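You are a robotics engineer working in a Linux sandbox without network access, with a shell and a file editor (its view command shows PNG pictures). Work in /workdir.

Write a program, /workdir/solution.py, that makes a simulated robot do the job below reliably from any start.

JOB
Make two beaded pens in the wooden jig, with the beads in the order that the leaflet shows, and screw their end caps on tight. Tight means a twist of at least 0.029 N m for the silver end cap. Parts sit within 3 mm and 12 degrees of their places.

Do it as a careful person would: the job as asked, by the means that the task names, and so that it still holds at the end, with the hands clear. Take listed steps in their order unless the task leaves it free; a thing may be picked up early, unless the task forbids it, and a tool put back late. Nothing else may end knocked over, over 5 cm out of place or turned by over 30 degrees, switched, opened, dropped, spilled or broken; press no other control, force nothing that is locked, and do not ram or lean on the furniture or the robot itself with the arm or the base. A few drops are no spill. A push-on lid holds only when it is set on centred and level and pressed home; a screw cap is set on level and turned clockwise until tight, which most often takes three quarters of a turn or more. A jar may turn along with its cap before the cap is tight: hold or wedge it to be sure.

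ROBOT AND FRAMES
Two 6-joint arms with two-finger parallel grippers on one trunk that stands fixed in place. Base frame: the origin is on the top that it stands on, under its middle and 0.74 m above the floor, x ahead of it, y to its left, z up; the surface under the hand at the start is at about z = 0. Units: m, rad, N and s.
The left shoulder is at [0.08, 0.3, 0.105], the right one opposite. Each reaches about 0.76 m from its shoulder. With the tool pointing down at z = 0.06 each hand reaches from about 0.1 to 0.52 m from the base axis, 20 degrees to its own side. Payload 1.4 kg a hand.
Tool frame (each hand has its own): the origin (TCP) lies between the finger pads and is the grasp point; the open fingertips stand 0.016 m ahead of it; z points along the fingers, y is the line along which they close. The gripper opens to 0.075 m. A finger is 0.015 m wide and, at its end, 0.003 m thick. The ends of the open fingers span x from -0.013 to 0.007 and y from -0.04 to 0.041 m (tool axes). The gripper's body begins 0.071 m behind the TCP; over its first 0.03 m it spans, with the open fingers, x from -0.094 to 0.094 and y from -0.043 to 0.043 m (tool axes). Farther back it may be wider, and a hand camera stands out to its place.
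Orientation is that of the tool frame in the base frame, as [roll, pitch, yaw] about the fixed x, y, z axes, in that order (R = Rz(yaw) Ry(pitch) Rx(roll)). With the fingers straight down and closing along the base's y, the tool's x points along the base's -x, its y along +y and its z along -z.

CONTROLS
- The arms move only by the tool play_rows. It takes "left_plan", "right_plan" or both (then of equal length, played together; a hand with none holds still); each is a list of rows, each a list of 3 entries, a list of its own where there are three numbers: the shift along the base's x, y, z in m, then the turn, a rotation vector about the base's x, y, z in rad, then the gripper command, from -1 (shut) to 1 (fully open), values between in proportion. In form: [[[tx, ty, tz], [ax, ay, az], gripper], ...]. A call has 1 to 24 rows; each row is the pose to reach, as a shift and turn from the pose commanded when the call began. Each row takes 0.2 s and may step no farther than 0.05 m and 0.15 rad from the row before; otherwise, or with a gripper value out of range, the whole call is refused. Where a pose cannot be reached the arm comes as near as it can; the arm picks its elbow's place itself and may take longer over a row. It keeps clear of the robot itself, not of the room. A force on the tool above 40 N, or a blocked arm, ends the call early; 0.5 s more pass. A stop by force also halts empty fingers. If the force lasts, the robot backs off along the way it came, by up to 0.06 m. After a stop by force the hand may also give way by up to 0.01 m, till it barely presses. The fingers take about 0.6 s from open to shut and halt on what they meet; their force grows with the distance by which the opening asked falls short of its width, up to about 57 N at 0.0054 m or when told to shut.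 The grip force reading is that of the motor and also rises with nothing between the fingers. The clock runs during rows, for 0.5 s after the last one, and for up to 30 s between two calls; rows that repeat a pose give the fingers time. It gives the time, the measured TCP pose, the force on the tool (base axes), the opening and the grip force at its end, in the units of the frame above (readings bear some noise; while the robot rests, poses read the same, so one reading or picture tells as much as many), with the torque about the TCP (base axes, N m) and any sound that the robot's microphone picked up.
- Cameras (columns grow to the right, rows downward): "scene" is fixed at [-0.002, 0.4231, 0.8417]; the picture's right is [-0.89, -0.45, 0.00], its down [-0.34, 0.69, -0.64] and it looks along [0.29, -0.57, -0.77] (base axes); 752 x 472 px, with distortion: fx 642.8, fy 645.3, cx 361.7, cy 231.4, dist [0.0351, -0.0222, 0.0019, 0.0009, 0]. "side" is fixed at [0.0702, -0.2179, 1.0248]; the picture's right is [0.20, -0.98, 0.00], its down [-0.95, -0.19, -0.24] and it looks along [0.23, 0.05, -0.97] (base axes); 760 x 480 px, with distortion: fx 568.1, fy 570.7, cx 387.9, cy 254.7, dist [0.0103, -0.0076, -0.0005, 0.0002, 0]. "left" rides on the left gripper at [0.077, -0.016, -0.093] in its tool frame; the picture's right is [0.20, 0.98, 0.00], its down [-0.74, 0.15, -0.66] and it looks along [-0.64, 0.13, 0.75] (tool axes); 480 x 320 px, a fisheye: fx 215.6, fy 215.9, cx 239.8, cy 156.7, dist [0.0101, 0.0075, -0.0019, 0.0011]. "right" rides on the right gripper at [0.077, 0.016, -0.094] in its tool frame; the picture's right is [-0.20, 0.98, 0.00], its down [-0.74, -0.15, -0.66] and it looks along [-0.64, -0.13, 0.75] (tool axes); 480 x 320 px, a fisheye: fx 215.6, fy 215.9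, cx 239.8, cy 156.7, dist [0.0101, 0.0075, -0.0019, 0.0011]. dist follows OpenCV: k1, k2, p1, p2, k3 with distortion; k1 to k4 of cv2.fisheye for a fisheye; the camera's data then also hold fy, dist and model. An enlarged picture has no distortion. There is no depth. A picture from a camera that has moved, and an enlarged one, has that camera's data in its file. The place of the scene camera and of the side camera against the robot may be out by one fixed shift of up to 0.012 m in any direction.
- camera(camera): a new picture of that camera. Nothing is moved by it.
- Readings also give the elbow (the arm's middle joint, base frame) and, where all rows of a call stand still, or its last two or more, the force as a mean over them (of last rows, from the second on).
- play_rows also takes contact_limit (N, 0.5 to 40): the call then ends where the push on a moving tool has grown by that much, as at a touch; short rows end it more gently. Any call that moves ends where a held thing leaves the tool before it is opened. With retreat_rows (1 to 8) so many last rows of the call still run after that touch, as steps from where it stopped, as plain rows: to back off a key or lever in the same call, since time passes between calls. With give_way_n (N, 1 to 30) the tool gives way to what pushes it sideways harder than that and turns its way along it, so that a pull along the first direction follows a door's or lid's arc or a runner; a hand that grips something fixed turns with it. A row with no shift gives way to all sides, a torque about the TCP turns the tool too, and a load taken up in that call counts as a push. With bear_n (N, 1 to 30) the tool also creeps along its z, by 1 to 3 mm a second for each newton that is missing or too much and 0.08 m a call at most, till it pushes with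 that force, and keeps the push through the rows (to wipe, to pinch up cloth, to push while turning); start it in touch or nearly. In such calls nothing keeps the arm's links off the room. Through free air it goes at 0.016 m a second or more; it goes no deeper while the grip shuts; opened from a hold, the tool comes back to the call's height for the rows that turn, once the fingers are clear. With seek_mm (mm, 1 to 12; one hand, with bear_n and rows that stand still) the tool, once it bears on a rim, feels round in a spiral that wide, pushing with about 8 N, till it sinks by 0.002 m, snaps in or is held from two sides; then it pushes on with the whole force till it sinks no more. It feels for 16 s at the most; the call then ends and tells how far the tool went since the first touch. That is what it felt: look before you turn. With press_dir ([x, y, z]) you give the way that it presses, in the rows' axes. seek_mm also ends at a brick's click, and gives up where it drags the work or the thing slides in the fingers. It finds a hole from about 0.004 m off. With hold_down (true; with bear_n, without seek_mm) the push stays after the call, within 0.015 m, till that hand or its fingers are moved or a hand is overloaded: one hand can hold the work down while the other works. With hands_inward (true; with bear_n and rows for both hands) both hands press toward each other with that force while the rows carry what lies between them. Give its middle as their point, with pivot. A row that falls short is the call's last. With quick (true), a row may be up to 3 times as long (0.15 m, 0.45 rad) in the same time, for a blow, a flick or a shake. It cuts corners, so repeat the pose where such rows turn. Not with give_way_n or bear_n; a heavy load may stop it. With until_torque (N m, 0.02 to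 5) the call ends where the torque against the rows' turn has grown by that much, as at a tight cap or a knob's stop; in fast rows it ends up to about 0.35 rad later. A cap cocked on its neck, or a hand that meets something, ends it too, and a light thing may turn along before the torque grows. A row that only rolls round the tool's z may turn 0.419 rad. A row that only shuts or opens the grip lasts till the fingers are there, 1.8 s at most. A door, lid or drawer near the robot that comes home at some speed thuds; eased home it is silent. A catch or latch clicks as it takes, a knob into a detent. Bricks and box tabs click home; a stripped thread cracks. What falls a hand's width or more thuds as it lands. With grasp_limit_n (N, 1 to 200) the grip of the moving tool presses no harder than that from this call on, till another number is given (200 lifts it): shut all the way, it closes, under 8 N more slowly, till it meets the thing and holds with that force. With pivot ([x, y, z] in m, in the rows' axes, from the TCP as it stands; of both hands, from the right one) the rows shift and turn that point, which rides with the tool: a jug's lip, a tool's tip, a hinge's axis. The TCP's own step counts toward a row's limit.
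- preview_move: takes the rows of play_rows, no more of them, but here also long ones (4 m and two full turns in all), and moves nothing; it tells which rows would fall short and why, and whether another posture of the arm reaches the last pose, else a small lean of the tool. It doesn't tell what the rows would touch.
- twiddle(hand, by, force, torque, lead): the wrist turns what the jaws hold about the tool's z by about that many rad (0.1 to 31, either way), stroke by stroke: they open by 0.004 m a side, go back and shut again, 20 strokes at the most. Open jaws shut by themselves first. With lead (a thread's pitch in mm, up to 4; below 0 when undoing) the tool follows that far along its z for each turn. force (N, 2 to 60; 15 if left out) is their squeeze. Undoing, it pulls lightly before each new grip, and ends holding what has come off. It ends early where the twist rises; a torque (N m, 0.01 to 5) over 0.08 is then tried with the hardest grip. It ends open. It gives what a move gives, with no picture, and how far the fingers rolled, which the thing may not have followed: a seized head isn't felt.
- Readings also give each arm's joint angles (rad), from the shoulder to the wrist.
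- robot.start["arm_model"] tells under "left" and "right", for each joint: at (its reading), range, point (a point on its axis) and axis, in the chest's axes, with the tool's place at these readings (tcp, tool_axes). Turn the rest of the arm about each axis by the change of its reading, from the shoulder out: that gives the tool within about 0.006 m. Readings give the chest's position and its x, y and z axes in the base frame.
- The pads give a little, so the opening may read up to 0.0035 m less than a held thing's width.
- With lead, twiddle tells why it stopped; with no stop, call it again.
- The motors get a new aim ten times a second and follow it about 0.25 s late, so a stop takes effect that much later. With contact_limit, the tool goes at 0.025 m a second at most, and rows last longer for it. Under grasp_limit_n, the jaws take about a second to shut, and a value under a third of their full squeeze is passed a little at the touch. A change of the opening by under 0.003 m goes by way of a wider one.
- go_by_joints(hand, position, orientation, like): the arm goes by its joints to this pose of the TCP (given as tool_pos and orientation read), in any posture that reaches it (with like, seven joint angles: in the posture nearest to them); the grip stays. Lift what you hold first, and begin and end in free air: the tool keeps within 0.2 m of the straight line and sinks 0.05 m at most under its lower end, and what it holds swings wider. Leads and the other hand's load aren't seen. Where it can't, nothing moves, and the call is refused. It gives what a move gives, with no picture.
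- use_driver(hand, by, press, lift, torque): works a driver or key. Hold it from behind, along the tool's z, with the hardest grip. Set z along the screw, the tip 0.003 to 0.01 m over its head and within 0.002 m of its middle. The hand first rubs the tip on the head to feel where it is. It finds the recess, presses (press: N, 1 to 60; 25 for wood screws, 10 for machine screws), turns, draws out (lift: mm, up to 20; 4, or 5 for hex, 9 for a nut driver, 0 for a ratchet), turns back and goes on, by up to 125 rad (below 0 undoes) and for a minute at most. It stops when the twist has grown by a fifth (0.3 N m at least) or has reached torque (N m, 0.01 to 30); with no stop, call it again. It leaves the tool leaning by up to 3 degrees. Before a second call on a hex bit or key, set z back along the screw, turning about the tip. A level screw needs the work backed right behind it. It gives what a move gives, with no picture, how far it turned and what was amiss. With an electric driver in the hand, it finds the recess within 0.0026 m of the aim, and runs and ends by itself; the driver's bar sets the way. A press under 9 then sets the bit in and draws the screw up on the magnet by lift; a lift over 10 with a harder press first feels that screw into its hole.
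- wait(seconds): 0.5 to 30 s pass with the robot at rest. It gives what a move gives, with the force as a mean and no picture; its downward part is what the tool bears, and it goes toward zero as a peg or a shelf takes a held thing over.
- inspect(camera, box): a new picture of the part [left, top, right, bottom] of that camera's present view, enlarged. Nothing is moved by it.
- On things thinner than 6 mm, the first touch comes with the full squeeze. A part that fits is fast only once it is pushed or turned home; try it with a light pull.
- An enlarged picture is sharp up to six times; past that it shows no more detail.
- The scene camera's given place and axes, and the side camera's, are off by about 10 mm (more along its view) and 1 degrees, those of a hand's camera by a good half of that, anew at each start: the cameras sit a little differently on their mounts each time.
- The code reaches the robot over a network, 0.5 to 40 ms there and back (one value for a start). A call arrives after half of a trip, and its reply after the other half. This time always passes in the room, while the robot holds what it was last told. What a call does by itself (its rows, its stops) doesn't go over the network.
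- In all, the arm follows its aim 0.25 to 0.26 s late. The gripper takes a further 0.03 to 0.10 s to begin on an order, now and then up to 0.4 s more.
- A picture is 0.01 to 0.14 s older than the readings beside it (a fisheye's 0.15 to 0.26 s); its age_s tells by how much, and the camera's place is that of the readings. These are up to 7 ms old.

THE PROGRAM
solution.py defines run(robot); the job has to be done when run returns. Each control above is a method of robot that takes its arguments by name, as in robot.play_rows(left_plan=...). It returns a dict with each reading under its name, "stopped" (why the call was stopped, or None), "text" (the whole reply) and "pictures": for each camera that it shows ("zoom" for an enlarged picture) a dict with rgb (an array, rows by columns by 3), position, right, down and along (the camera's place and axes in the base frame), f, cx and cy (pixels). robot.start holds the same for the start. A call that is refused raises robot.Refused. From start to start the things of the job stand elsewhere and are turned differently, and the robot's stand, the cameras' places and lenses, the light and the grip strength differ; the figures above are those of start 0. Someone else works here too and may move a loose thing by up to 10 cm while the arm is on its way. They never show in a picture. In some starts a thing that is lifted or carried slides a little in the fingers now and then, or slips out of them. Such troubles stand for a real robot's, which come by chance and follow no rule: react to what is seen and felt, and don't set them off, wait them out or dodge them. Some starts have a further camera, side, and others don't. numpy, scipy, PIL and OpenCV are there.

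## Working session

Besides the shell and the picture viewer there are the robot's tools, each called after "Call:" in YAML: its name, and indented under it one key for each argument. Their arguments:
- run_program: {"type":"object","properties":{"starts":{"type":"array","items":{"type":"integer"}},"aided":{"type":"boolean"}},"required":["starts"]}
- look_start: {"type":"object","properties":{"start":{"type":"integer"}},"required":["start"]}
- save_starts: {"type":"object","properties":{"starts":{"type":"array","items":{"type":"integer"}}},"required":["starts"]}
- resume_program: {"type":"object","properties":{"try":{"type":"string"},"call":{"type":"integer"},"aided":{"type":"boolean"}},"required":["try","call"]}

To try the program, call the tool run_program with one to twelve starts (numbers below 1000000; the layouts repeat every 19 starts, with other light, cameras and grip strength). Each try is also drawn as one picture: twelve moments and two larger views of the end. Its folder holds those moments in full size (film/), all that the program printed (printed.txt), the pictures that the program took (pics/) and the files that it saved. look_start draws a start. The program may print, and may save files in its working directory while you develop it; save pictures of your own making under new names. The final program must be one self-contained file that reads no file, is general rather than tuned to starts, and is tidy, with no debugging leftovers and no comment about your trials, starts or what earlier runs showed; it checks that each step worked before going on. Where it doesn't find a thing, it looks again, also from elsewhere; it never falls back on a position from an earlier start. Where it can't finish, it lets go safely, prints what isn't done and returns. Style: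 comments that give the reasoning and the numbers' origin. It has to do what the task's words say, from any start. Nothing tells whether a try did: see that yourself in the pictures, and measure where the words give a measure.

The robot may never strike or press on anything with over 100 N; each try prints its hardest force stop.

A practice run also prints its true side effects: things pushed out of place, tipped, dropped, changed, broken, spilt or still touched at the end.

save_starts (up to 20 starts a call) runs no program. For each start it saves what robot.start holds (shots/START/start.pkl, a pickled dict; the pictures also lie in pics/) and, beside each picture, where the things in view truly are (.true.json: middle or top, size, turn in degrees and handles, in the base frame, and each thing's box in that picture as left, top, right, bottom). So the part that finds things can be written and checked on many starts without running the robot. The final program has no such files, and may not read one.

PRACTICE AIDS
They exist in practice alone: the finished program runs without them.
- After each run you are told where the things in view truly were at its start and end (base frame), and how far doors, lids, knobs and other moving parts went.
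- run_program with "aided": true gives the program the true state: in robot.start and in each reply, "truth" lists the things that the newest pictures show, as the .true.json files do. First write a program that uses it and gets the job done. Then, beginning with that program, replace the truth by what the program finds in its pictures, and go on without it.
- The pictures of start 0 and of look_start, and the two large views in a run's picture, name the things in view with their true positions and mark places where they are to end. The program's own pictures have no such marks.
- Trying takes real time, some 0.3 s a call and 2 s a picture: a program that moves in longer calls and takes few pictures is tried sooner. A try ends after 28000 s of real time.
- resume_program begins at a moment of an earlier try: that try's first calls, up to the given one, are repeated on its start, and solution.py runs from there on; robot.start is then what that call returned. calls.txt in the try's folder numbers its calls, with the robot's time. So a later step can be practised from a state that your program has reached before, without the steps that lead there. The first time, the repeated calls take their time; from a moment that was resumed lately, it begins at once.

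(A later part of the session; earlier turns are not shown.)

Call:
run_program:
  starts: [0]
  aided: true

```text
start 0: the program ran to its end; ended at 0 s after 8 calls; force stops 0; side effects: none; picture: runs/002_start0/film.png
truly, at the start (base frame, m): pen blank middle [0.417, 0.09, 0.082], turned -85.0 degrees; purple round bead middle [0.346, 0.235, 0.008], turned 160.0 degrees; black daisy bead middle [0.25, -0.042, 0.009], turned -87.0 degrees; yellow drum bead middle [0.248, -0.083, 0.007], turned 98.0 degrees; pink round bead middle [0.093, 0.008, 0.007], turned 30.0 degrees; pen blank middle [0.421, 0.018, 0.082], turned -85.0 degrees; purple round bead middle [0.211, -0.092, 0.008], turned 100.0 degrees; black daisy bead middle [0.376, -0.259, 0.009], turned -11.0 degrees; yellow drum bead middle [0.272, -0.29, 0.017], turned 130.0 degrees; pink round bead middle [0.331, -0.459, 0.007], turned 139.0 degrees; silver end cap middle [0.322, 0.072, 0.017], turned -45.0 degrees; silver end cap middle [0.425, -0.064, 0.007], turned 18.0 degrees; bearing cover middle [0.365, 0.3, 0.005], turned -87.0 degrees; bearing cover middle [0.365, 0.36, 0.005], turned -93.0 degrees; catch tray middle [0.48, 0.325, 0.009], turned -90.0 degrees; crank handle middle [0.237, 0.321, 0.009], turned -90.0 degrees
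truly, at the end (base frame, m): pen blank middle [0.417, 0.09, 0.082], turned -85.0 degrees; purple round bead middle [0.346, 0.235, 0.008], turned 160.0 degrees; black daisy bead middle [0.25, -0.042, 0.009], turned -87.0 degrees; yellow drum bead middle [0.248, -0.083, 0.007], turned 98.0 degrees; pink round bead middle [0.093, 0.008, 0.007], turned 30.0 degrees; pen blank middle [0.421, 0.018, 0.082], turned -85.0 degrees; purple round bead middle [0.211, -0.092, 0.008], turned 100.0 degrees; black daisy bead middle [0.376, -0.259, 0.009], turned -11.0 degrees; yellow drum bead middle [0.272, -0.29, 0.017], turned 130.0 degrees; pink round bead middle [0.331, -0.459, 0.007], turned 139.0 degrees; silver end cap middle [0.322, 0.072, 0.017], turned -45.0 degrees; silver end cap middle [0.425, -0.064, 0.007], turned 18.0 degrees; bearing cover middle [0.365, 0.3, 0.005], turned -87.0 degrees; bearing cover middle [0.365, 0.36, 0.005], turned -93.0 degrees; catch tray middle [0.48, 0.325, 0.009], turned -90.0 degrees; crank handle middle [0.237, 0.321, 0.009], turned -90.0 degrees
e': [0.48, 0.325, 0.009], 'size': [0.145, 0.058, 0.018], 'yaw': -90.0, 'tilt': 0, 'foot_top_z': [0.0, 0.018]}
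{'name': 'crank handle', 'centre': [0.237, 0.321, 0.009], 'size': [0.076, 0.018, 0.078], 'yaw': -90.0, 'tilt': 90, 'foot_top_z': [0.0, 0.018]}
0 {'position': array([-0.002 ,  0.4231,  0.8417]), 'right': array([-0.8932, -0.4497,  0.    ]), 'down': array([-0.3449,  0.685 , -0.6418]), 'along': array([ 0.2886, -0.5732, -0.7669]), 'f': 983.7, 'cx': 593.6, 'cy': 351.8, 'age_s': 0.039, 'rgb': (472, 752, 3)}
1 {'position': array([-0.002 ,  0.4231,  0.8417]), 'right': array([-0.8932, -0.4497,  0.    ]), 'down': array([-0.3449,  0.685 , -0.6418]), 'along': array([ 0.2886, -0.5732, -0.7669]), 'f': 2344.4, 'cx': 855.3, 'cy': 114.1, 'age_s': 0.025, 'rgb': (472, 752, 3)}
2 {'position': array([-0.002 ,  0.4231,  0.8417]), 'right': array([-0.8932, -0.4497,  0.    ]), 'down': array([-0.3449,  0.685 , -0.6418]), 'along': array([ 0.2886, -0.5732, -0.7669]), 'f': 2538.0, 'cx': 441.9, 'cy': 123.5, 'age_s': 0.045, 'rgb': (472, 752, 3)}
3 {'position': array([-0.002 ,  0.4231,  0.8417]), 'right': array([-0.8932, -0.4497,  0.    ]), 'down': array([-0.3449,  0.685 , -0.6418]), 'along': array([ 0.2886, -0.5732, -0.7669]), 'f': 3380.2, 'cx': -35.0, 'cy': 426.6, 'age_s': 0.032, 'rgb': (472, 752, 3)}
4 {'position': array([-0.002 ,  0.4231,  0.8417]), 'right': array([-0.8932, -0.4497,  0.    ]), 'down': array([-0.3449,  0.685 , -0.6418]), 'along': array([ 0.2886, -0.5732, -0.7669]), 'f': 3215.1, 'cx': 759.1, 'cy': -365.6, 'age_s': 0.019, 'rgb': (472, 752, 3)}
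5 {'position': array([ 0.3213, -0.2803,  0.2187]), 'right': array([2.012e-01, 9.795e-01, 1.000e-04]), 'down': array([ 0.7594, -0.1561,  0.6315]), 'along': array([ 0.6187, -0.1269, -0.7754]), 'f': 1251.5, 'cx': -66.5, 'cy': 911.2, 'age_s': 0.175, 'rgb': (480, 480, 3)}
6 {'position': array([ 0.3213, -0.2803,  0.2187]), 'right': array([2.012e-01, 9.795e-01, 1.000e-04]), 'down': array([ 0.7594, -0.1561,  0.6315]), 'along': array([ 0.6187, -0.1269, -0.7754]), 'f': 253.1, 'cx': -62.8, 'cy': 542.5, 'age_s': 0.162, 'rgb': (480, 480, 3)}
7 {'position': array([0.3205, 0.2808, 0.2109]), 'right': array([-0.2029,  0.9792, -0.004 ]), 'down': array([0.7466, 0.1573, 0.6464]), 'along': array([ 0.6335,  0.1282, -0.7631]), 'f': 227.6, 'cx': 487.9, 'cy': 487.9, 'age_s': 0.185, 'rgb': (480, 480, 3)}
1.06 times; it has an f, cx and cy of its own
dict_keys(['stopped', 'text', '1.06 times; it has an f, cx and cy of its own', 'truth', 'pictures'])
```

```bash
cd /workdir; ls -R runs/002_start0; cat runs/002_start0/calls.txt; head -c 1500 runs/002_start0/printed.txt; python3 -c "
import cv2,numpy as np,glob
fs=sorted(glob.glob('runs/002_start0/pics/*zoom*.png'))
ims=[cv2.imread(f) for f in fs]
cv2.imwrite('tmp/a.png',np.vstack([np.hstack(ims[1:3]),np.hstack(ims[3:5])]))
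cv2.imwrite('tmp/b.png',np.hstack(ims[5:8]))
cv2.imwrite('tmp/c.png',ims[0])
"
```

```text
runs/002_start0:
calls.txt
film
film.png
pics
printed.txt
solution.py

runs/002_start0/film:
00_0s.png
01_0s.png
02_0s.png
03_0s.png
04_0s.png
05_0s.png
06_0s.png
07_0s.png
08_0s.png
09_0s.png
10_0s.png
11_0s.png

runs/002_start0/pics:
000_left.json
000_left.png
000_right.json
000_right.png
000_scene.json
000_scene.png
000_side.json
000_side.png
001_zoom.json
001_zoom.png
002_zoom.json
002_zoom.png
003_zoom.json
003_zoom.png
004_zoom.json
004_zoom.png
005_zoom.json
005_zoom.png
006_zoom.json
006_zoom.png
007_zoom.json
007_zoom.png
008_zoom.json
008_zoom.png
1 0.0 s inspect
2 0.1 s inspect
3 0.1 s inspect
4 0.1 s inspect
5 0.1 s inspect
6 0.1 s inspect
7 0.2 s inspect
8 0.2 s inspect
{'name': 'pen blank', 'centre': [0.417, 0.09, 0.082], 'size': [0.013, 0.011, 0.153], 'yaw': -85.0, 'tilt': 1, 'foot_top_z': [0.005, 0.158]}
{'name': 'purple round bead', 'centre': [0.346, 0.235, 0.008], 'size': [0.019, 0.019, 0.015], 'yaw': 160.0, 'tilt': 0, 'foot_top_z': [0.0, 0.015]}
{'name': 'black daisy bead', 'centre': [0.25, -0.042, 0.009], 'size': [0.022, 0.022, 0.018], 'yaw': -87.0, 'tilt': 0, 'foot_top_z': [0.0, 0.018]}
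{'name': 'yellow drum bead', 'centre': [0.248, -0.083, 0.007], 'size': [0.016, 0.016, 0.014], 'yaw': 98.0, 'tilt': 0, 'foot_top_z': [0.0, 0.014]}
{'name': 'pink round bead', 'centre': [0.093, 0.008, 0.007], 'size': [0.017, 0.017, 0.013], 'yaw': 30.0, 'tilt': 0, 'foot_top_z': [0.0, 0.013]}
{'name': 'pen blank', 'centre': [0.421, 0.018, 0.082], 'size': [0.013, 0.011, 0.153], 'yaw': -85.0, 'tilt': 1, 'foot_top_z': [0.005, 0.158]}
{'name': 'purple round bead', 'centre': [0.211, -0.092, 0.008], 'size': [0.019, 0.019, 0.015], 'yaw': 100.0, 'tilt': 0, 'foot_top_z': [0.0, 0.015]}
{'name': 'black daisy bead', 'centre': [0.376, -0.259, 0.009], 'size': [0.022, 0.022, 0.018], 'yaw': -11.0, 'tilt': 0, 'foot_top_z': [0.0, 0.018]}
{'name': 'yellow drum bead', 'centre': [0.272, -0.29, 0.017], 'size': [0.016, 0.016, 0.014], 'yaw': 130.0, 'tilt': 0, 'foot_top_z': [0.01, 0.024]}
{'name': 'pink round bead', 'centre': [0.331, -0.459, 0.007], 'size': [0.017, 0.017, 0.013], 'yaw': 139.0, 'tilt': 0, 'foot_top_z': [0.0, 0.013]}
{'name': 'silver end cap', 'centre': [0.322, 0.0
```

View /workdir/tmp/a.png

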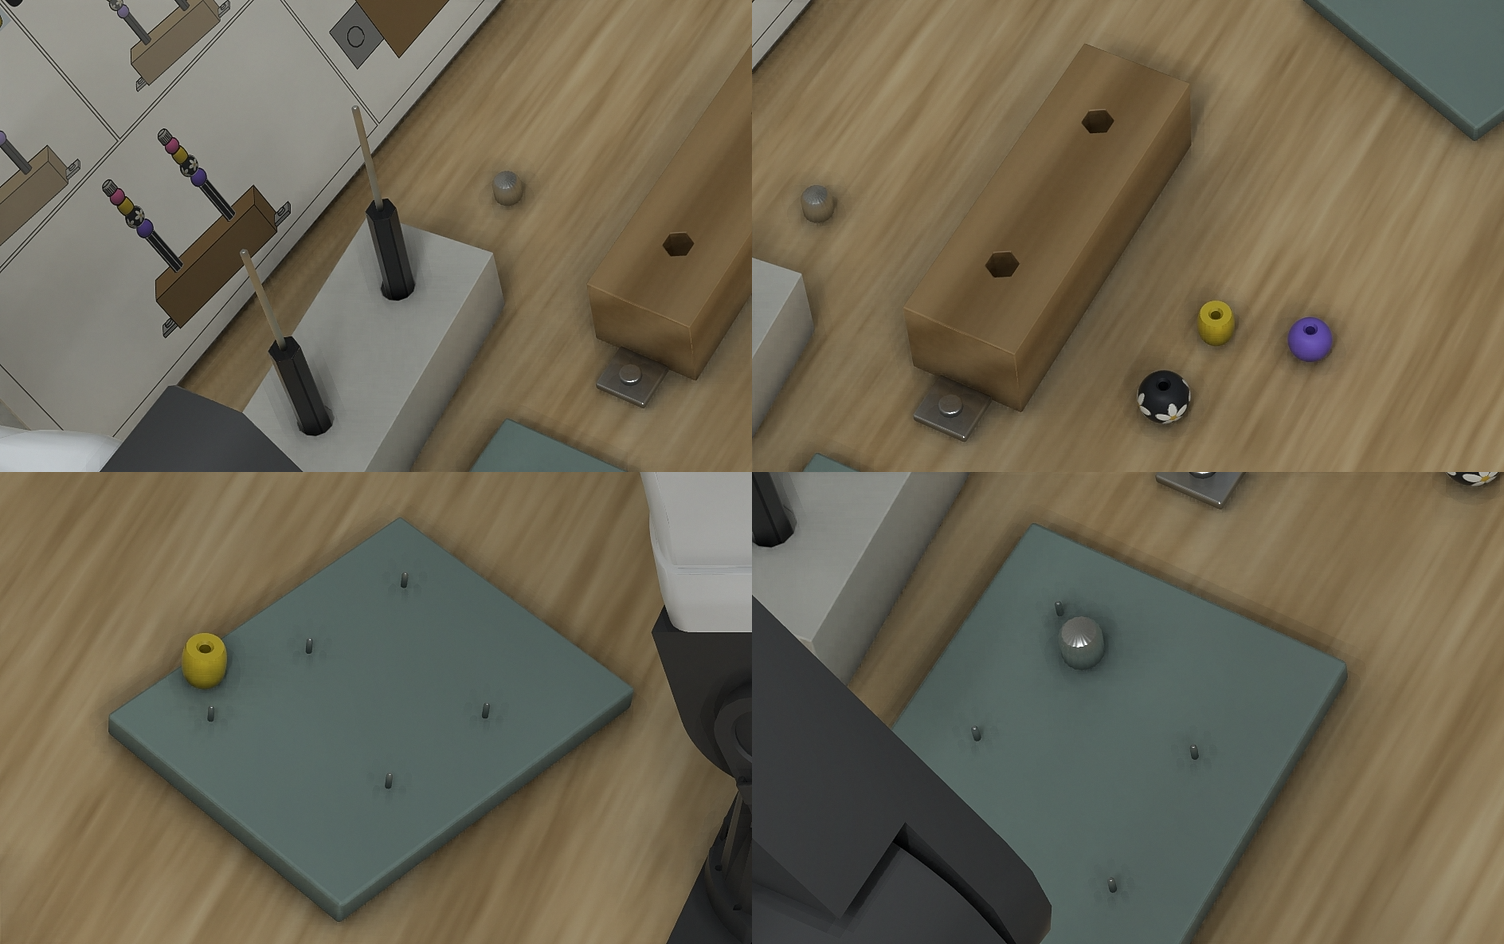

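View /workdir/tmp/b.png

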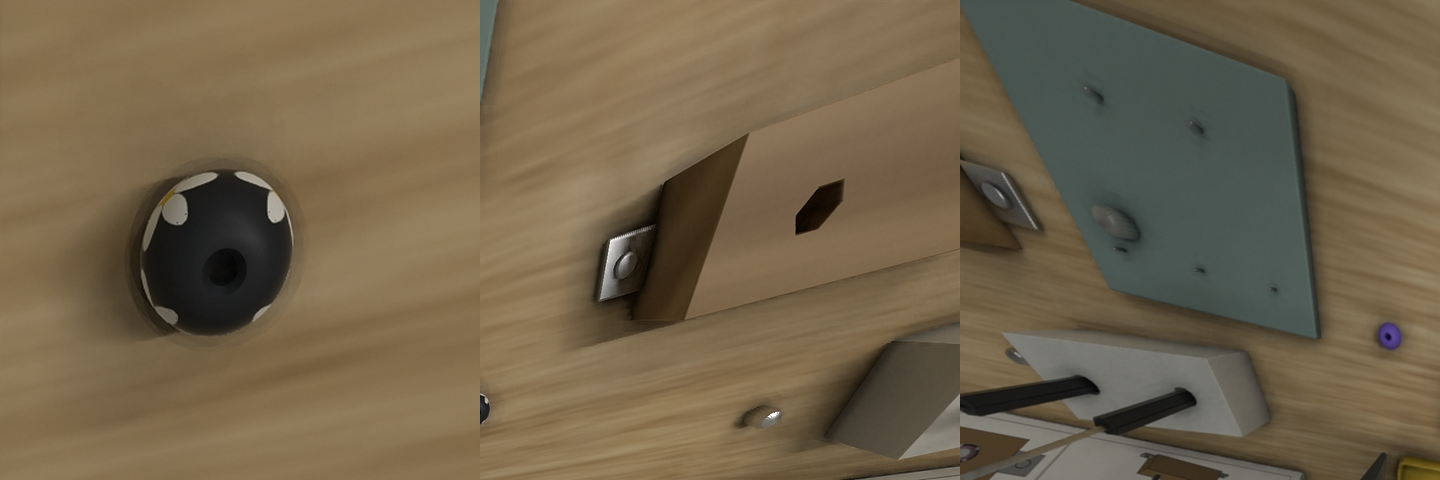

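View /workdir/tmp/c.png

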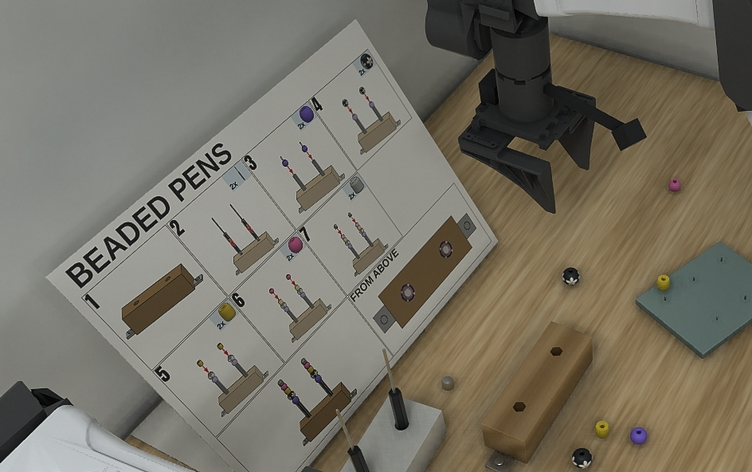

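View /workdir/runs/002_start0/film.png

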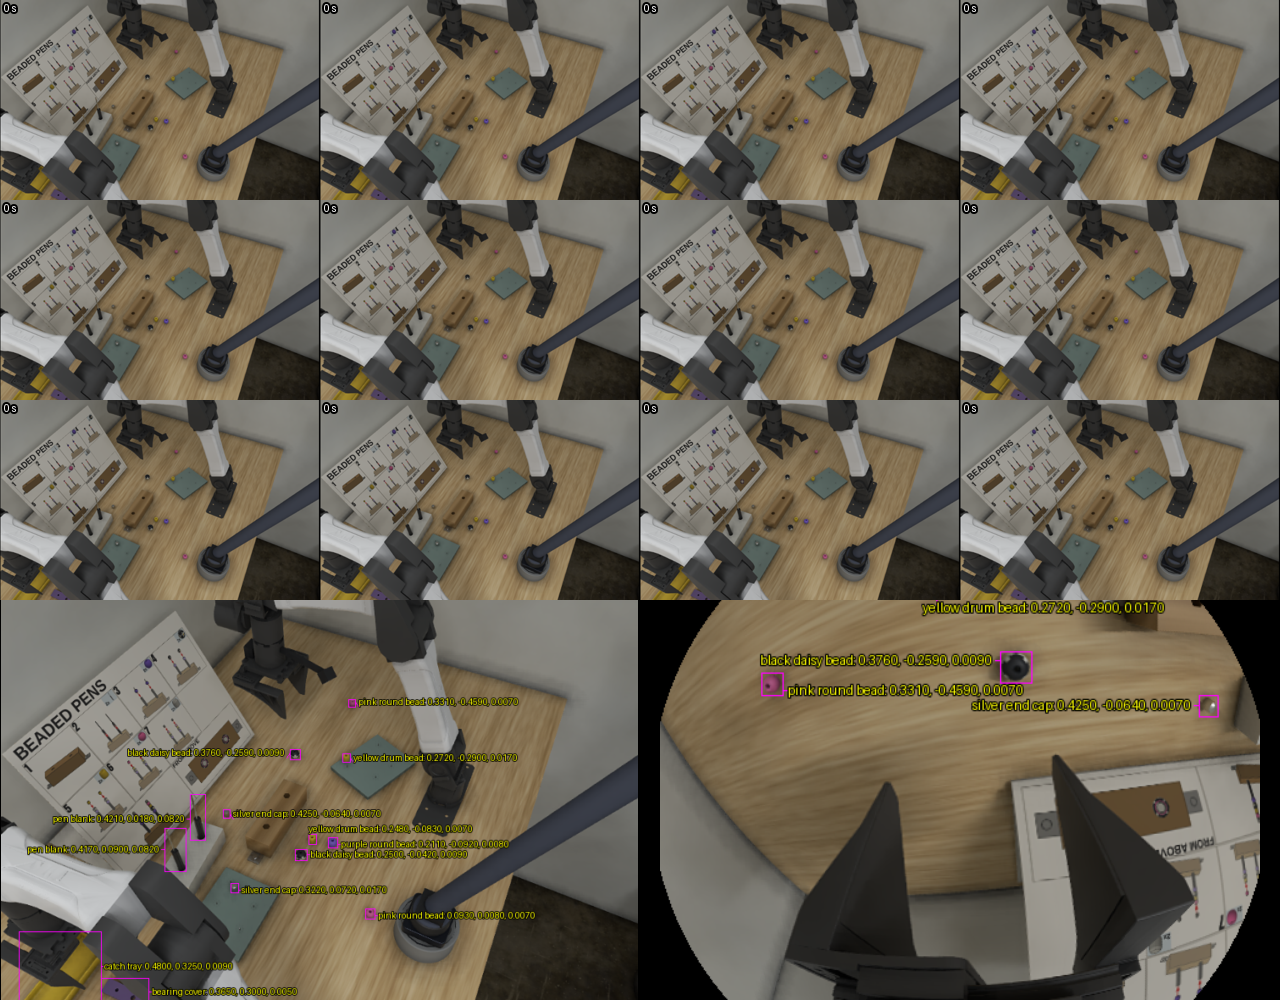

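```bash
cd /workdir; cat > solution.py <<'E'
import numpy as np, time, os
def show(n,r,t0):
    print('---',n,round(time.time()-t0,2), 'pics',list(r.get('pictures',{})), [k for k in r if not k.startswith(('left','right'))]); print(r['text'])
def run(robot):
    print(os.getcwd(), os.listdir('.'), [a for a in dir(robot) if not a.startswith('_')])
    t=time.time(); r=robot.wait(seconds=0.5); show('wait',r,t)
    t=time.time(); r=robot.preview_move(right_plan=[[[0,0,0.1],[0,0,0],1],[[0,0,0.3],[0,0,0],1],[[0.4,0,0.0],[0,0,0],1]]); show('prev',r,t)
    t=time.time(); r=robot.play_rows(right_plan=[[[0,0,0.0],[0,0,0],1]]); show('still',r,t)
    t=time.time(); r=robot.play_rows(right_plan=[[[-0.01*i,0,0.0],[0,0,0],1] for i in range(1,11)]); show('back',r,t)
    t=time.time(); r=robot.go_by_joints(hand='right',position=[0.3,-0.3,0.13],orientation=[np.pi,0,np.pi]); show('goby',r,t)
    t=time.time(); r=robot.go_by_joints(hand='right',position=[0.35,-0.25,0.10],orientation=[np.pi,0,np.pi]); show('goby',r,t)
    t=time.time(); r=robot.camera(camera='right'); show('cam',r,t)
    t=time.time(); r=robot.inspect(camera='right',box=[200,100,280,180]); show('insp',r,t)
    t=time.time(); r=robot.inspect(camera='scene',box=[200,100,280,180]); show('insp',r,t)
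E
```

```text
(no output)
```

Call:
run_program:
  starts: [0]

```text
start 0: the program ran to its end; ended at 6 s after 9 calls; force stops 0; side effects: none; picture: runs/003_start0/film.png
truly, at the start (base frame, m): pen blank middle [0.417, 0.09, 0.082], turned -85.0 degrees; purple round bead middle [0.346, 0.235, 0.008], turned 160.0 degrees; black daisy bead middle [0.25, -0.042, 0.009], turned -87.0 degrees; yellow drum bead middle [0.248, -0.083, 0.007], turned 98.0 degrees; pink round bead middle [0.093, 0.008, 0.007], turned 30.0 degrees; pen blank middle [0.421, 0.018, 0.082], turned -85.0 degrees; purple round bead middle [0.211, -0.092, 0.008], turned 100.0 degrees; black daisy bead middle [0.376, -0.259, 0.009], turned -11.0 degrees; yellow drum bead middle [0.272, -0.29, 0.017], turned 130.0 degrees; pink round bead middle [0.331, -0.459, 0.007], turned 139.0 degrees; silver end cap middle [0.322, 0.072, 0.017], turned -45.0 degrees; silver end cap middle [0.425, -0.064, 0.007], turned 18.0 degrees; bearing cover middle [0.365, 0.3, 0.005], turned -87.0 degrees; bearing cover middle [0.365, 0.36, 0.005], turned -93.0 degrees; catch tray middle [0.48, 0.325, 0.009], turned -90.0 degrees; crank handle middle [0.237, 0.321, 0.009], turned -90.0 degrees
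truly, at the end (base frame, m): pen blank middle [0.417, 0.09, 0.082], turned -85.0 degrees; purple round bead middle [0.346, 0.235, 0.008], turned 160.0 degrees; black daisy bead middle [0.25, -0.042, 0.009], turned -87.0 degrees; yellow drum bead middle [0.248, -0.083, 0.007], turned 98.0 degrees; pink round bead middle [0.093, 0.008, 0.007], turned 30.0 degrees; pen blank middle [0.421, 0.018, 0.082], turned -85.0 degrees; purple round bead middle [0.211, -0.092, 0.008], turned 100.0 degrees; black daisy bead middle [0.376, -0.259, 0.009], turned -11.0 degrees; yellow drum bead middle [0.272, -0.29, 0.017], turned 130.0 degrees; pink round bead middle [0.331, -0.459, 0.007], turned 139.0 degrees; silver end cap middle [0.322, 0.072, 0.017], turned -45.0 degrees; silver end cap middle [0.425, -0.064, 0.007], turned 18.0 degrees; bearing cover middle [0.365, 0.3, 0.005], turned -87.0 degrees; bearing cover middle [0.365, 0.36, 0.005], turned -93.0 degrees; catch tray middle [0.48, 0.325, 0.009], turned -90.0 degrees; bead board middle [0.216, -0.304, 0.008], turned -112.0 degrees
ght_tool_pos: [0.2974, -0.2962, 0.1215]
right_orientation: [3.135, -0.039, -3.14]
right_contact_force: [1.8, 0.4, 0.7]
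right_torque: [0.01, 0.03, 0.01]
right_gripper_width: 0.0748
right_finger_force: 0.1
right_joint angles: [0.009, 0.07, 0.0, 1.775, 1.333, 1.564, 0.007]
right_elbow: [0.0978, -0.3004, 0.3678]
right joints allow a turn about the tool's z of: [2.094, -2.094]
chest position: [-0.0, 0.0, 0.1049]
chest axes: [[1.0, 0.0, 0.0], [0.0, 1.0, 0.0], [0.0, 0.0, 1.0]]
--- goby 0.53 pics [] ['stopped', 'text', 'time', 'chest position', 'chest axes', 'pictures']
time: 5.0
left_tool_pos: [0.398, 0.2955, 0.1168]
left_orientation: [-3.134, -0.012, 3.14]
left_contact_force: [0.0, -0.1, -0.6]
left_torque: [0.01, 0.03, 0.0]
left_gripper_width: 0.0751
left_finger_force: 0.0
left_joint angles: [0.009, 0.443, 0.0, 1.318, 1.395, 1.564, 0.009]
left_elbow: [0.1925, 0.2952, 0.3449]
right_tool_pos: [0.298, -0.2987, 0.1264]
right_orientation: [3.136, -0.016, 3.141]
right_contact_force: [0.2, 1.1, -0.2]
right_torque: [0.02, -0.01, -0.02]
right_gripper_width: 0.0748
right_finger_force: 0.0
right_joint angles: [0.002, 0.051, 0.0, 1.77, 1.335, 1.566, 0.002]
right_elbow: [0.0956, -0.301, 0.3686]
chest position: [-0.0, 0.0, 0.1049]
chest axes: [[1.0, 0.0, 0.0], [0.0, 1.0, 0.0], [0.0, 0.0, 1.0]]
--- goby 1.29 pics [] ['stopped', 'text', 'time', 'chest position', 'chest axes', 'pictures']
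time: 5.9
left_tool_pos: [0.398, 0.2959, 0.1168]
left_orientation: [-3.134, -0.012, -3.142]
left_contact_force: [0.3, 0.1, 0.7]
left_torque: [0.04, -0.03, 0.03]
left_gripper_width: 0.0751
left_finger_force: 0.0
left_joint angles: [0.009, 0.443, 0.0, 1.318, 1.395, 1.564, 0.009]
left_elbow: [0.1925, 0.2952, 0.3449]
right_tool_pos: [0.3474, -0.2504, 0.1011]
right_orientation: [3.135, 0.0, -3.14]
right_contact_force: [-2.6, -0.8, -1.7]
right_torque: [0.0, 0.03, 0.0]
right_gripper_width: 0.0748
right_finger_force: 0.0
right_joint angles: [0.145, 0.243, 0.0, 1.648, 1.251, 1.564, 0.143]
right_elbow: [0.1432, -0.2861, 0.3602]
chest position: [-0.0, 0.0, 0.1049]
chest axes: [[1.0, 0.0, 0.0], [0.0, 1.0, 0.0], [0.0, 0.0, 1.0]]
--- cam 0.78 pics ['right'] ['stopped', 'text', 'taken', 'pictures']
taken
--- insp 0.72 pics ['zoom'] ['stopped', 'text', '5.80 times; it has an f, cx and cy of its own', 'pictures']
5.80 times; it has an f, cx and cy of its own
--- insp 0.68 pics ['zoom'] ['stopped', 'text', '5.92 times; it has an f, cx and cy of its own', 'pictures']
5.92 times; it has an f, cx and cy of its own
```

```bash
cd /workdir; ls runs; cat runs/003_start0/printed.txt | grep -v "^left_\|^chest"; cat runs/003_start0/calls.txt; ls runs/003_start0/pics
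```

```text
002_start0
003_start0
/workdir/runs/003_start0 ['.link', 'solution.py', 'printed.txt', 'pics'] ['Refused', 'start']
--- wait 0.69 pics [] ['stopped', 'text', 'time', 'chest position', 'chest axes', 'pictures']
time: 1.1
right_tool_pos: [0.3964, -0.2958, 0.1222]
right_orientation: [3.134, -0.031, 3.141]
right_contact_force: [0.1, 0.5, -0.3]
right_mean force: [0.04, -0.11, -0.17]
right_torque: [0.01, 0.02, -0.01]
right_gripper_width: 0.0748
right_finger_force: 0.0
right_joint angles: [0.007, 0.457, 0.0, 1.279, 1.438, 1.564, 0.007]
right_elbow: [0.1967, -0.3016, 0.3412]
--- prev 0.27 pics [] ['stopped', 'text', 'pictures']
right hand would fall short: row 1, 2, 3 (row 1: joint 4 at its end (1 is at the shoulder); short by 0.078 m and 0.0 rad; no clear posture reaches the last pose from here)
--- still 0.5 pics [] ['stopped', 'text', 'time', 'chest position', 'chest axes', 'pictures']
time: 1.8
right_tool_pos: [0.3964, -0.2958, 0.1223]
right_orientation: [3.134, -0.031, 3.141]
right_contact_force: [-0.6, -0.5, -0.1]
right_mean force: [0.14, 0.09, -0.01]
right_torque: [0.01, 0.01, 0.02]
right_gripper_width: 0.0748
right_finger_force: 0.1
right_joint angles: [0.007, 0.457, 0.0, 1.279, 1.438, 1.564, 0.007]
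right_elbow: [0.1967, -0.3016, 0.3412]
right joints allow a turn about the tool's z of: [2.094, -2.094]
--- back 1.67 pics [] ['stopped', 'text', 'time', 'chest position', 'chest axes', 'pictures']
time: 4.3
right_tool_pos: [0.2974, -0.2962, 0.1215]
right_orientation: [3.135, -0.039, -3.14]
right_contact_force: [1.8, 0.4, 0.7]
right_torque: [0.01, 0.03, 0.01]
right_gripper_width: 0.0748
right_finger_force: 0.1
right_joint angles: [0.009, 0.07, 0.0, 1.775, 1.333, 1.564, 0.007]
right_elbow: [0.0978, -0.3004, 0.3678]
right joints allow a turn about the tool's z of: [2.094, -2.094]
--- goby 0.53 pics [] ['stopped', 'text', 'time', 'chest position', 'chest axes', 'pictures']
time: 5.0
right_tool_pos: [0.298, -0.2987, 0.1264]
right_orientation: [3.136, -0.016, 3.141]
right_contact_force: [0.2, 1.1, -0.2]
right_torque: [0.02, -0.01, -0.02]
right_gripper_width: 0.0748
right_finger_force: 0.0
right_joint angles: [0.002, 0.051, 0.0, 1.77, 1.335, 1.566, 0.002]
right_elbow: [0.0956, -0.301, 0.3686]
--- goby 1.29 pics [] ['stopped', 'text', 'time', 'chest position', 'chest axes', 'pictures']
time: 5.9
right_tool_pos: [0.3474, -0.2504, 0.1011]
right_orientation: [3.135, 0.0, -3.14]
right_contact_force: [-2.6, -0.8, -1.7]
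right_torque: [0.0, 0.03, 0.0]
right_gripper_width: 0.0748
right_finger_force: 0.0
right_joint angles: [0.145, 0.243, 0.0, 1.648, 1.251, 1.564, 0.143]
right_elbow: [0.1432, -0.2861, 0.3602]
--- cam 0.78 pics ['right'] ['stopped', 'text', 'taken', 'pictures']
taken
--- insp 0.72 pics ['zoom'] ['stopped', 'text', '5.80 times; it has an f, cx and cy of its own', 'pictures']
5.80 times; it has an f, cx and cy of its own
--- insp 0.68 pics ['zoom'] ['stopped', 'text', '5.92 times; it has an f, cx and cy of its own', 'pictures']
5.92 times; it has an f, cx and cy of its own
1 1.1 s wait
2 1.1 s preview_move
3 1.8 s play_rows
4 4.3 s play_rows
5 5.0 s go_by_joints
6 5.9 s go_by_joints
7 5.9 s camera
8 5.9 s inspect
9 5.9 s inspect
000_left.json
000_left.png
000_right.json
000_right.png
000_scene.json
000_scene.png
000_side.json
000_side.png
008_right.json
008_right.png
009_zoom.json
009_zoom.png
010_zoom.json
010_zoom.png
```

```bash
cd /workdir; mkdir -p dev; cat > dev/kin.py <<'E'
import numpy as np
from scipy.spatial.transform import Rotation as Rot
J=[0,1,3,4,5,6]
def rv(v): return Rot.from_rotvec(v).as_matrix()
def lg(R): return Rot.from_matrix(R).as_rotvec()
def rpy(a): return Rot.from_euler('xyz',a).as_matrix()
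def torpy(R): return Rot.from_matrix(R).as_euler('xyz')
class Kin:
    def __init__(s,start,side):
        m=start['arm_model'][side]; c=np.array(start['chest position']); A=np.array(start['chest axes']).T
        s.q0=np.array(m['at'])[J]; s.rng=np.array(m['range'])[J]
        s.pt=np.array(m['point'])[J]@A.T+c; s.ax=np.array(m['axis'])[J]@A.T; s.ax/=np.linalg.norm(s.ax,axis=1)[:,None]
        s.p=A@np.array(m['tcp'])+c; s.R=Rot.from_matrix(A@np.array(m['tool_axes']).T).as_matrix()
    def fk(s,q,jac=False):
        R=np.eye(3);t=np.zeros(3);P=[];A=[]
        for i in range(6):
            P.append(R@s.pt[i]+t);A.append(R@s.ax[i])
            Ri=rv(s.ax[i]*(q[i]-s.q0[i])); t=t+R@(s.pt[i]-Ri@s.pt[i]); R=R@Ri
        p=R@s.p+t; R=R@s.R
        if not jac: return p,R
        P=np.array(P);A=np.array(A)
        return p,R,np.vstack([np.cross(A,p-P).T,A.T]),P
    def ik(s,p,R,q=None,lim=False):
        q=np.array(s.q0 if q is None else q,float)
        for i in range(60):
            p1,R1,Jm,_=s.fk(q,True); e=np.r_[p-p1,lg(R@R1.T)]
            if np.abs(e).max()<1e-6: return q
            d=np.linalg.solve(Jm.T@Jm+1e-5*np.eye(6),Jm.T@e); q=q+d*min(1,0.4/np.abs(d).max())
        return None
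def tool(yaw=0,tilt=0):
    return rv([0,0,yaw])@rv([0,-tilt,0])@np.diag([-1.,1,-1])
E
python3 - <<'E'
import sys,pickle; sys.path.insert(0,'/workdir/dev')
from kin import *
np.set_printoptions(precision=4,suppress=True,linewidth=150)
for i in (0,11):
  s=pickle.load(open(f'/workdir/shots/{i}/start.pkl','rb'))
  for sd in ('left','right'):
    k=Kin(s,sd); q=np.array([0,0,np.pi/2,0,np.pi/2,0]); p,R,Jm,P=k.fk(q,True); print(sd,p,R.ravel()); print(P.ravel()); print(Jm[3:].T.ravel())
s=pickle.load(open(f'/workdir/shots/0/start.pkl','rb'))
k=Kin(s,'right')
for q in ([0.009, 0.07, 1.775, 1.333, 1.564, 0.007],[0.145, 0.243, 1.648, 1.251, 1.564, 0.143]): print(k.fk(q)[0],torpy(k.fk(q)[1]))
# J5 needed for vertical tool
for r in (0.2,0.25,0.3,0.35,0.4,0.45):
  print(r,[ [ (lambda q: None if q is None else round(q[3],2))(k.ik(np.array([0.06+r,-0.3,z]),tool(y))) for z in (0.01,0.15,0.16,0.17,0.18)] for y in (0,1.57)])
E
```

```text
left [0.5652 0.3    0.385 ] [ 0.0001 -0.      1.     -0.0001  1.      0.     -1.     -0.0001  0.0001]
[0.06   0.3    0.064  0.08   0.3    0.1049 0.08   0.3    0.3689 0.325  0.3    0.429  0.399  0.3001 0.4685 0.4343 0.3    0.4289]
[ 0.      0.     -1.      0.      1.      0.      0.      1.     -0.      0.      1.     -0.     -0.0001 -0.      1.     -1.     -0.     -0.0001]
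right [ 0.5653 -0.3     0.385 ] [ 0.0002  0.0001  1.      0.      1.     -0.0001 -1.      0.      0.0002]
[ 0.06   -0.3     0.064   0.08   -0.2999  0.1049  0.08   -0.3     0.369   0.325  -0.3     0.429   0.3989 -0.3     0.4685  0.4342 -0.3     0.429 ]
[ 0.      0.      1.      0.      1.      0.      0.      1.      0.      0.      1.     -0.      0.0001 -0.     -1.      1.     -0.0001  0.0002]
left [0.5652 0.3002 0.3851] [-0.  0.  1.  0.  1. -0. -1.  0. -0.]
[0.0599 0.3002 0.0642 0.0799 0.3001 0.1051 0.0799 0.3002 0.3692 0.3249 0.3002 0.4291 0.3989 0.3002 0.4686 0.4342 0.3002 0.4291]
[ 0.      0.     -1.      0.0001  1.      0.      0.0001  1.     -0.      0.0001  1.      0.     -0.      0.0001  1.     -1.      0.0001  0.    ]
right [ 0.5651 -0.2998  0.3851] [-0.     -0.0002  1.      0.      1.      0.0002 -1.      0.     -0.    ]
[ 0.0599 -0.2998  0.0642  0.0799 -0.2998  0.1051  0.0798 -0.2998  0.3691  0.3248 -0.2997  0.4291  0.3989 -0.2998  0.4686  0.4341 -0.2997  0.4292]
[ 0.      0.      1.     -0.0001  1.      0.     -0.0001  1.     -0.     -0.0001  1.      0.     -0.     -0.     -1.      1.      0.0001 -0.    ]
[ 0.2978 -0.2964  0.1212] [ 3.1351 -0.0363 -3.1396]
[ 0.3472 -0.2506  0.1008] [ 3.135  -0.0012 -3.1396]
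0.2 [[np.float64(0.84), np.float64(1.42), np.float64(1.46), np.float64(1.5), np.float64(1.54)], [np.float64(0.85), np.float64(1.45), np.float64(1.49), np.float64(1.53), np.float64(1.56)]]
0.25 [[np.float64(0.86), np.float64(1.42), np.float64(1.46), np.float64(1.5), np.float64(1.54)], [np.float64(0.84), np.float64(1.42), np.float64(1.46), np.float64(1.5), np.float64(1.54)]]
0.3 [[np.float64(0.92), np.float64(1.46), np.float64(1.5), np.float64(1.54), np.float64(1.59)], [np.float64(0.87), np.float64(1.42), np.float64(1.46), np.float64(1.5), np.float64(1.55)]]
0.35 [[np.float64(1.0), np.float64(1.55), np.float64(1.6), np.float64(1.65), np.float64(1.7)], [np.float64(0.93), np.float64(1.47), np.float64(1.51), np.float64(1.55), np.float64(1.6)]]
0.4 [[np.float64(1.13), np.float64(1.78), None, None, None], [np.float64(1.02), np.float64(1.57), np.float64(1.62), np.float64(1.67), np.float64(1.73)]]
0.45 [[np.float64(1.34), None, None, None, None], [np.float64(1.16), None, None, None, None]]
```

```bash
cd /workdir; cat > solution.py <<'E'
import sys,pickle; sys.path.insert(0,'/workdir/dev')
from kin import *
def run(robot):
    log=[]
    rng=np.random.default_rng(0)
    K={s:Kin(robot.start,s) for s in('left','right')}
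    sd='right';k=K[sd]
    for base,Rb in (([0.30,-0.2,0.10],tool(0.3,0.0)),([0.33,-0.1,0.19],tool(0.6,0.6))):
        p=np.array(base);R=Rb
        r=robot.go_by_joints(hand=sd,position=list(p),orientation=list(torpy(R))); q=k.ik(p,R); log.append(('go',q,r))
        r=robot.wait(seconds=1); log.append(('wait',q,r))
        r=robot.wait(seconds=3); log.append(('wait',q,r))
        q0=q.copy()
        for d in [0.01,0.02,0.03,0.04,0.05,0.052,0.054,0.056,0.05,0.04,0.03,0.02,0.01,0,-0.02,-0.04,-0.042,-0.044,-0.03,-0.02,-0.01,0,0.01,0.02]:
            q=q0+d
            p1,R1=k.fk(q)
            r=robot.play_rows(right_plan=[[list(p1-p),list(lg(R1@R.T)),1]]*2); p,R=p1,R1
            log.append(('row',q,r))
        r=robot.wait(seconds=2); log.append(('wait',q,r))
    pickle.dump((robot.start,log),open('log.pkl','wb'))
E
```

```text
(no output)
```

Call:
run_program:
  starts: [0]

```text
start 0: the program ran to its end; ended at 61 s after 56 calls; force stops 0; side effects: none; picture: runs/004_start0/film.png
truly, at the start (base frame, m): pen blank middle [0.417, 0.09, 0.082], turned -85.0 degrees; purple round bead middle [0.346, 0.235, 0.008], turned 160.0 degrees; black daisy bead middle [0.25, -0.042, 0.009], turned -87.0 degrees; yellow drum bead middle [0.248, -0.083, 0.007], turned 98.0 degrees; pink round bead middle [0.093, 0.008, 0.007], turned 30.0 degrees; pen blank middle [0.421, 0.018, 0.082], turned -85.0 degrees; purple round bead middle [0.211, -0.092, 0.008], turned 100.0 degrees; black daisy bead middle [0.376, -0.259, 0.009], turned -11.0 degrees; yellow drum bead middle [0.272, -0.29, 0.017], turned 130.0 degrees; pink round bead middle [0.331, -0.459, 0.007], turned 139.0 degrees; silver end cap middle [0.322, 0.072, 0.017], turned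 -45.0 degrees; silver end cap middle [0.425, -0.064, 0.007], turned 18.0 degrees; bearing cover middle [0.365, 0.3, 0.005], turned -87.0 degrees; bearing cover middle [0.365, 0.36, 0.005], turned -93.0 degrees; catch tray middle [0.48, 0.325, 0.009], turned -90.0 degrees; crank handle middle [0.237, 0.321, 0.009], turned -90.0 degrees
truly, at the end (base frame, m): pen blank middle [0.417, 0.09, 0.082], turned -85.0 degrees; purple round bead middle [0.346, 0.235, 0.008], turned 160.0 degrees; black daisy bead middle [0.25, -0.042, 0.009], turned -87.0 degrees; yellow drum bead middle [0.248, -0.083, 0.007], turned 98.0 degrees; pink round bead middle [0.093, 0.008, 0.007], turned 30.0 degrees; pen blank middle [0.421, 0.018, 0.082], turned -85.0 degrees; purple round bead middle [0.211, -0.092, 0.008], turned 100.0 degrees; black daisy bead middle [0.376, -0.259, 0.009], turned -11.0 degrees; yellow drum bead middle [0.272, -0.29, 0.017], turned 130.0 degrees; pink round bead middle [0.331, -0.459, 0.007], turned 139.0 degrees; silver end cap middle [0.322, 0.072, 0.017], turned -45.0 degrees; silver end cap middle [0.425, -0.064, 0.007], turned 18.0 degrees; bearing cover middle [0.365, 0.3, 0.005], turned -87.0 degrees; bearing cover middle [0.365, 0.36, 0.005], turned -93.0 degrees; catch tray middle [0.48, 0.325, 0.009], turned -90.0 degrees; crank handle middle [0.237, 0.321, 0.009], turned -90.0 degrees
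```

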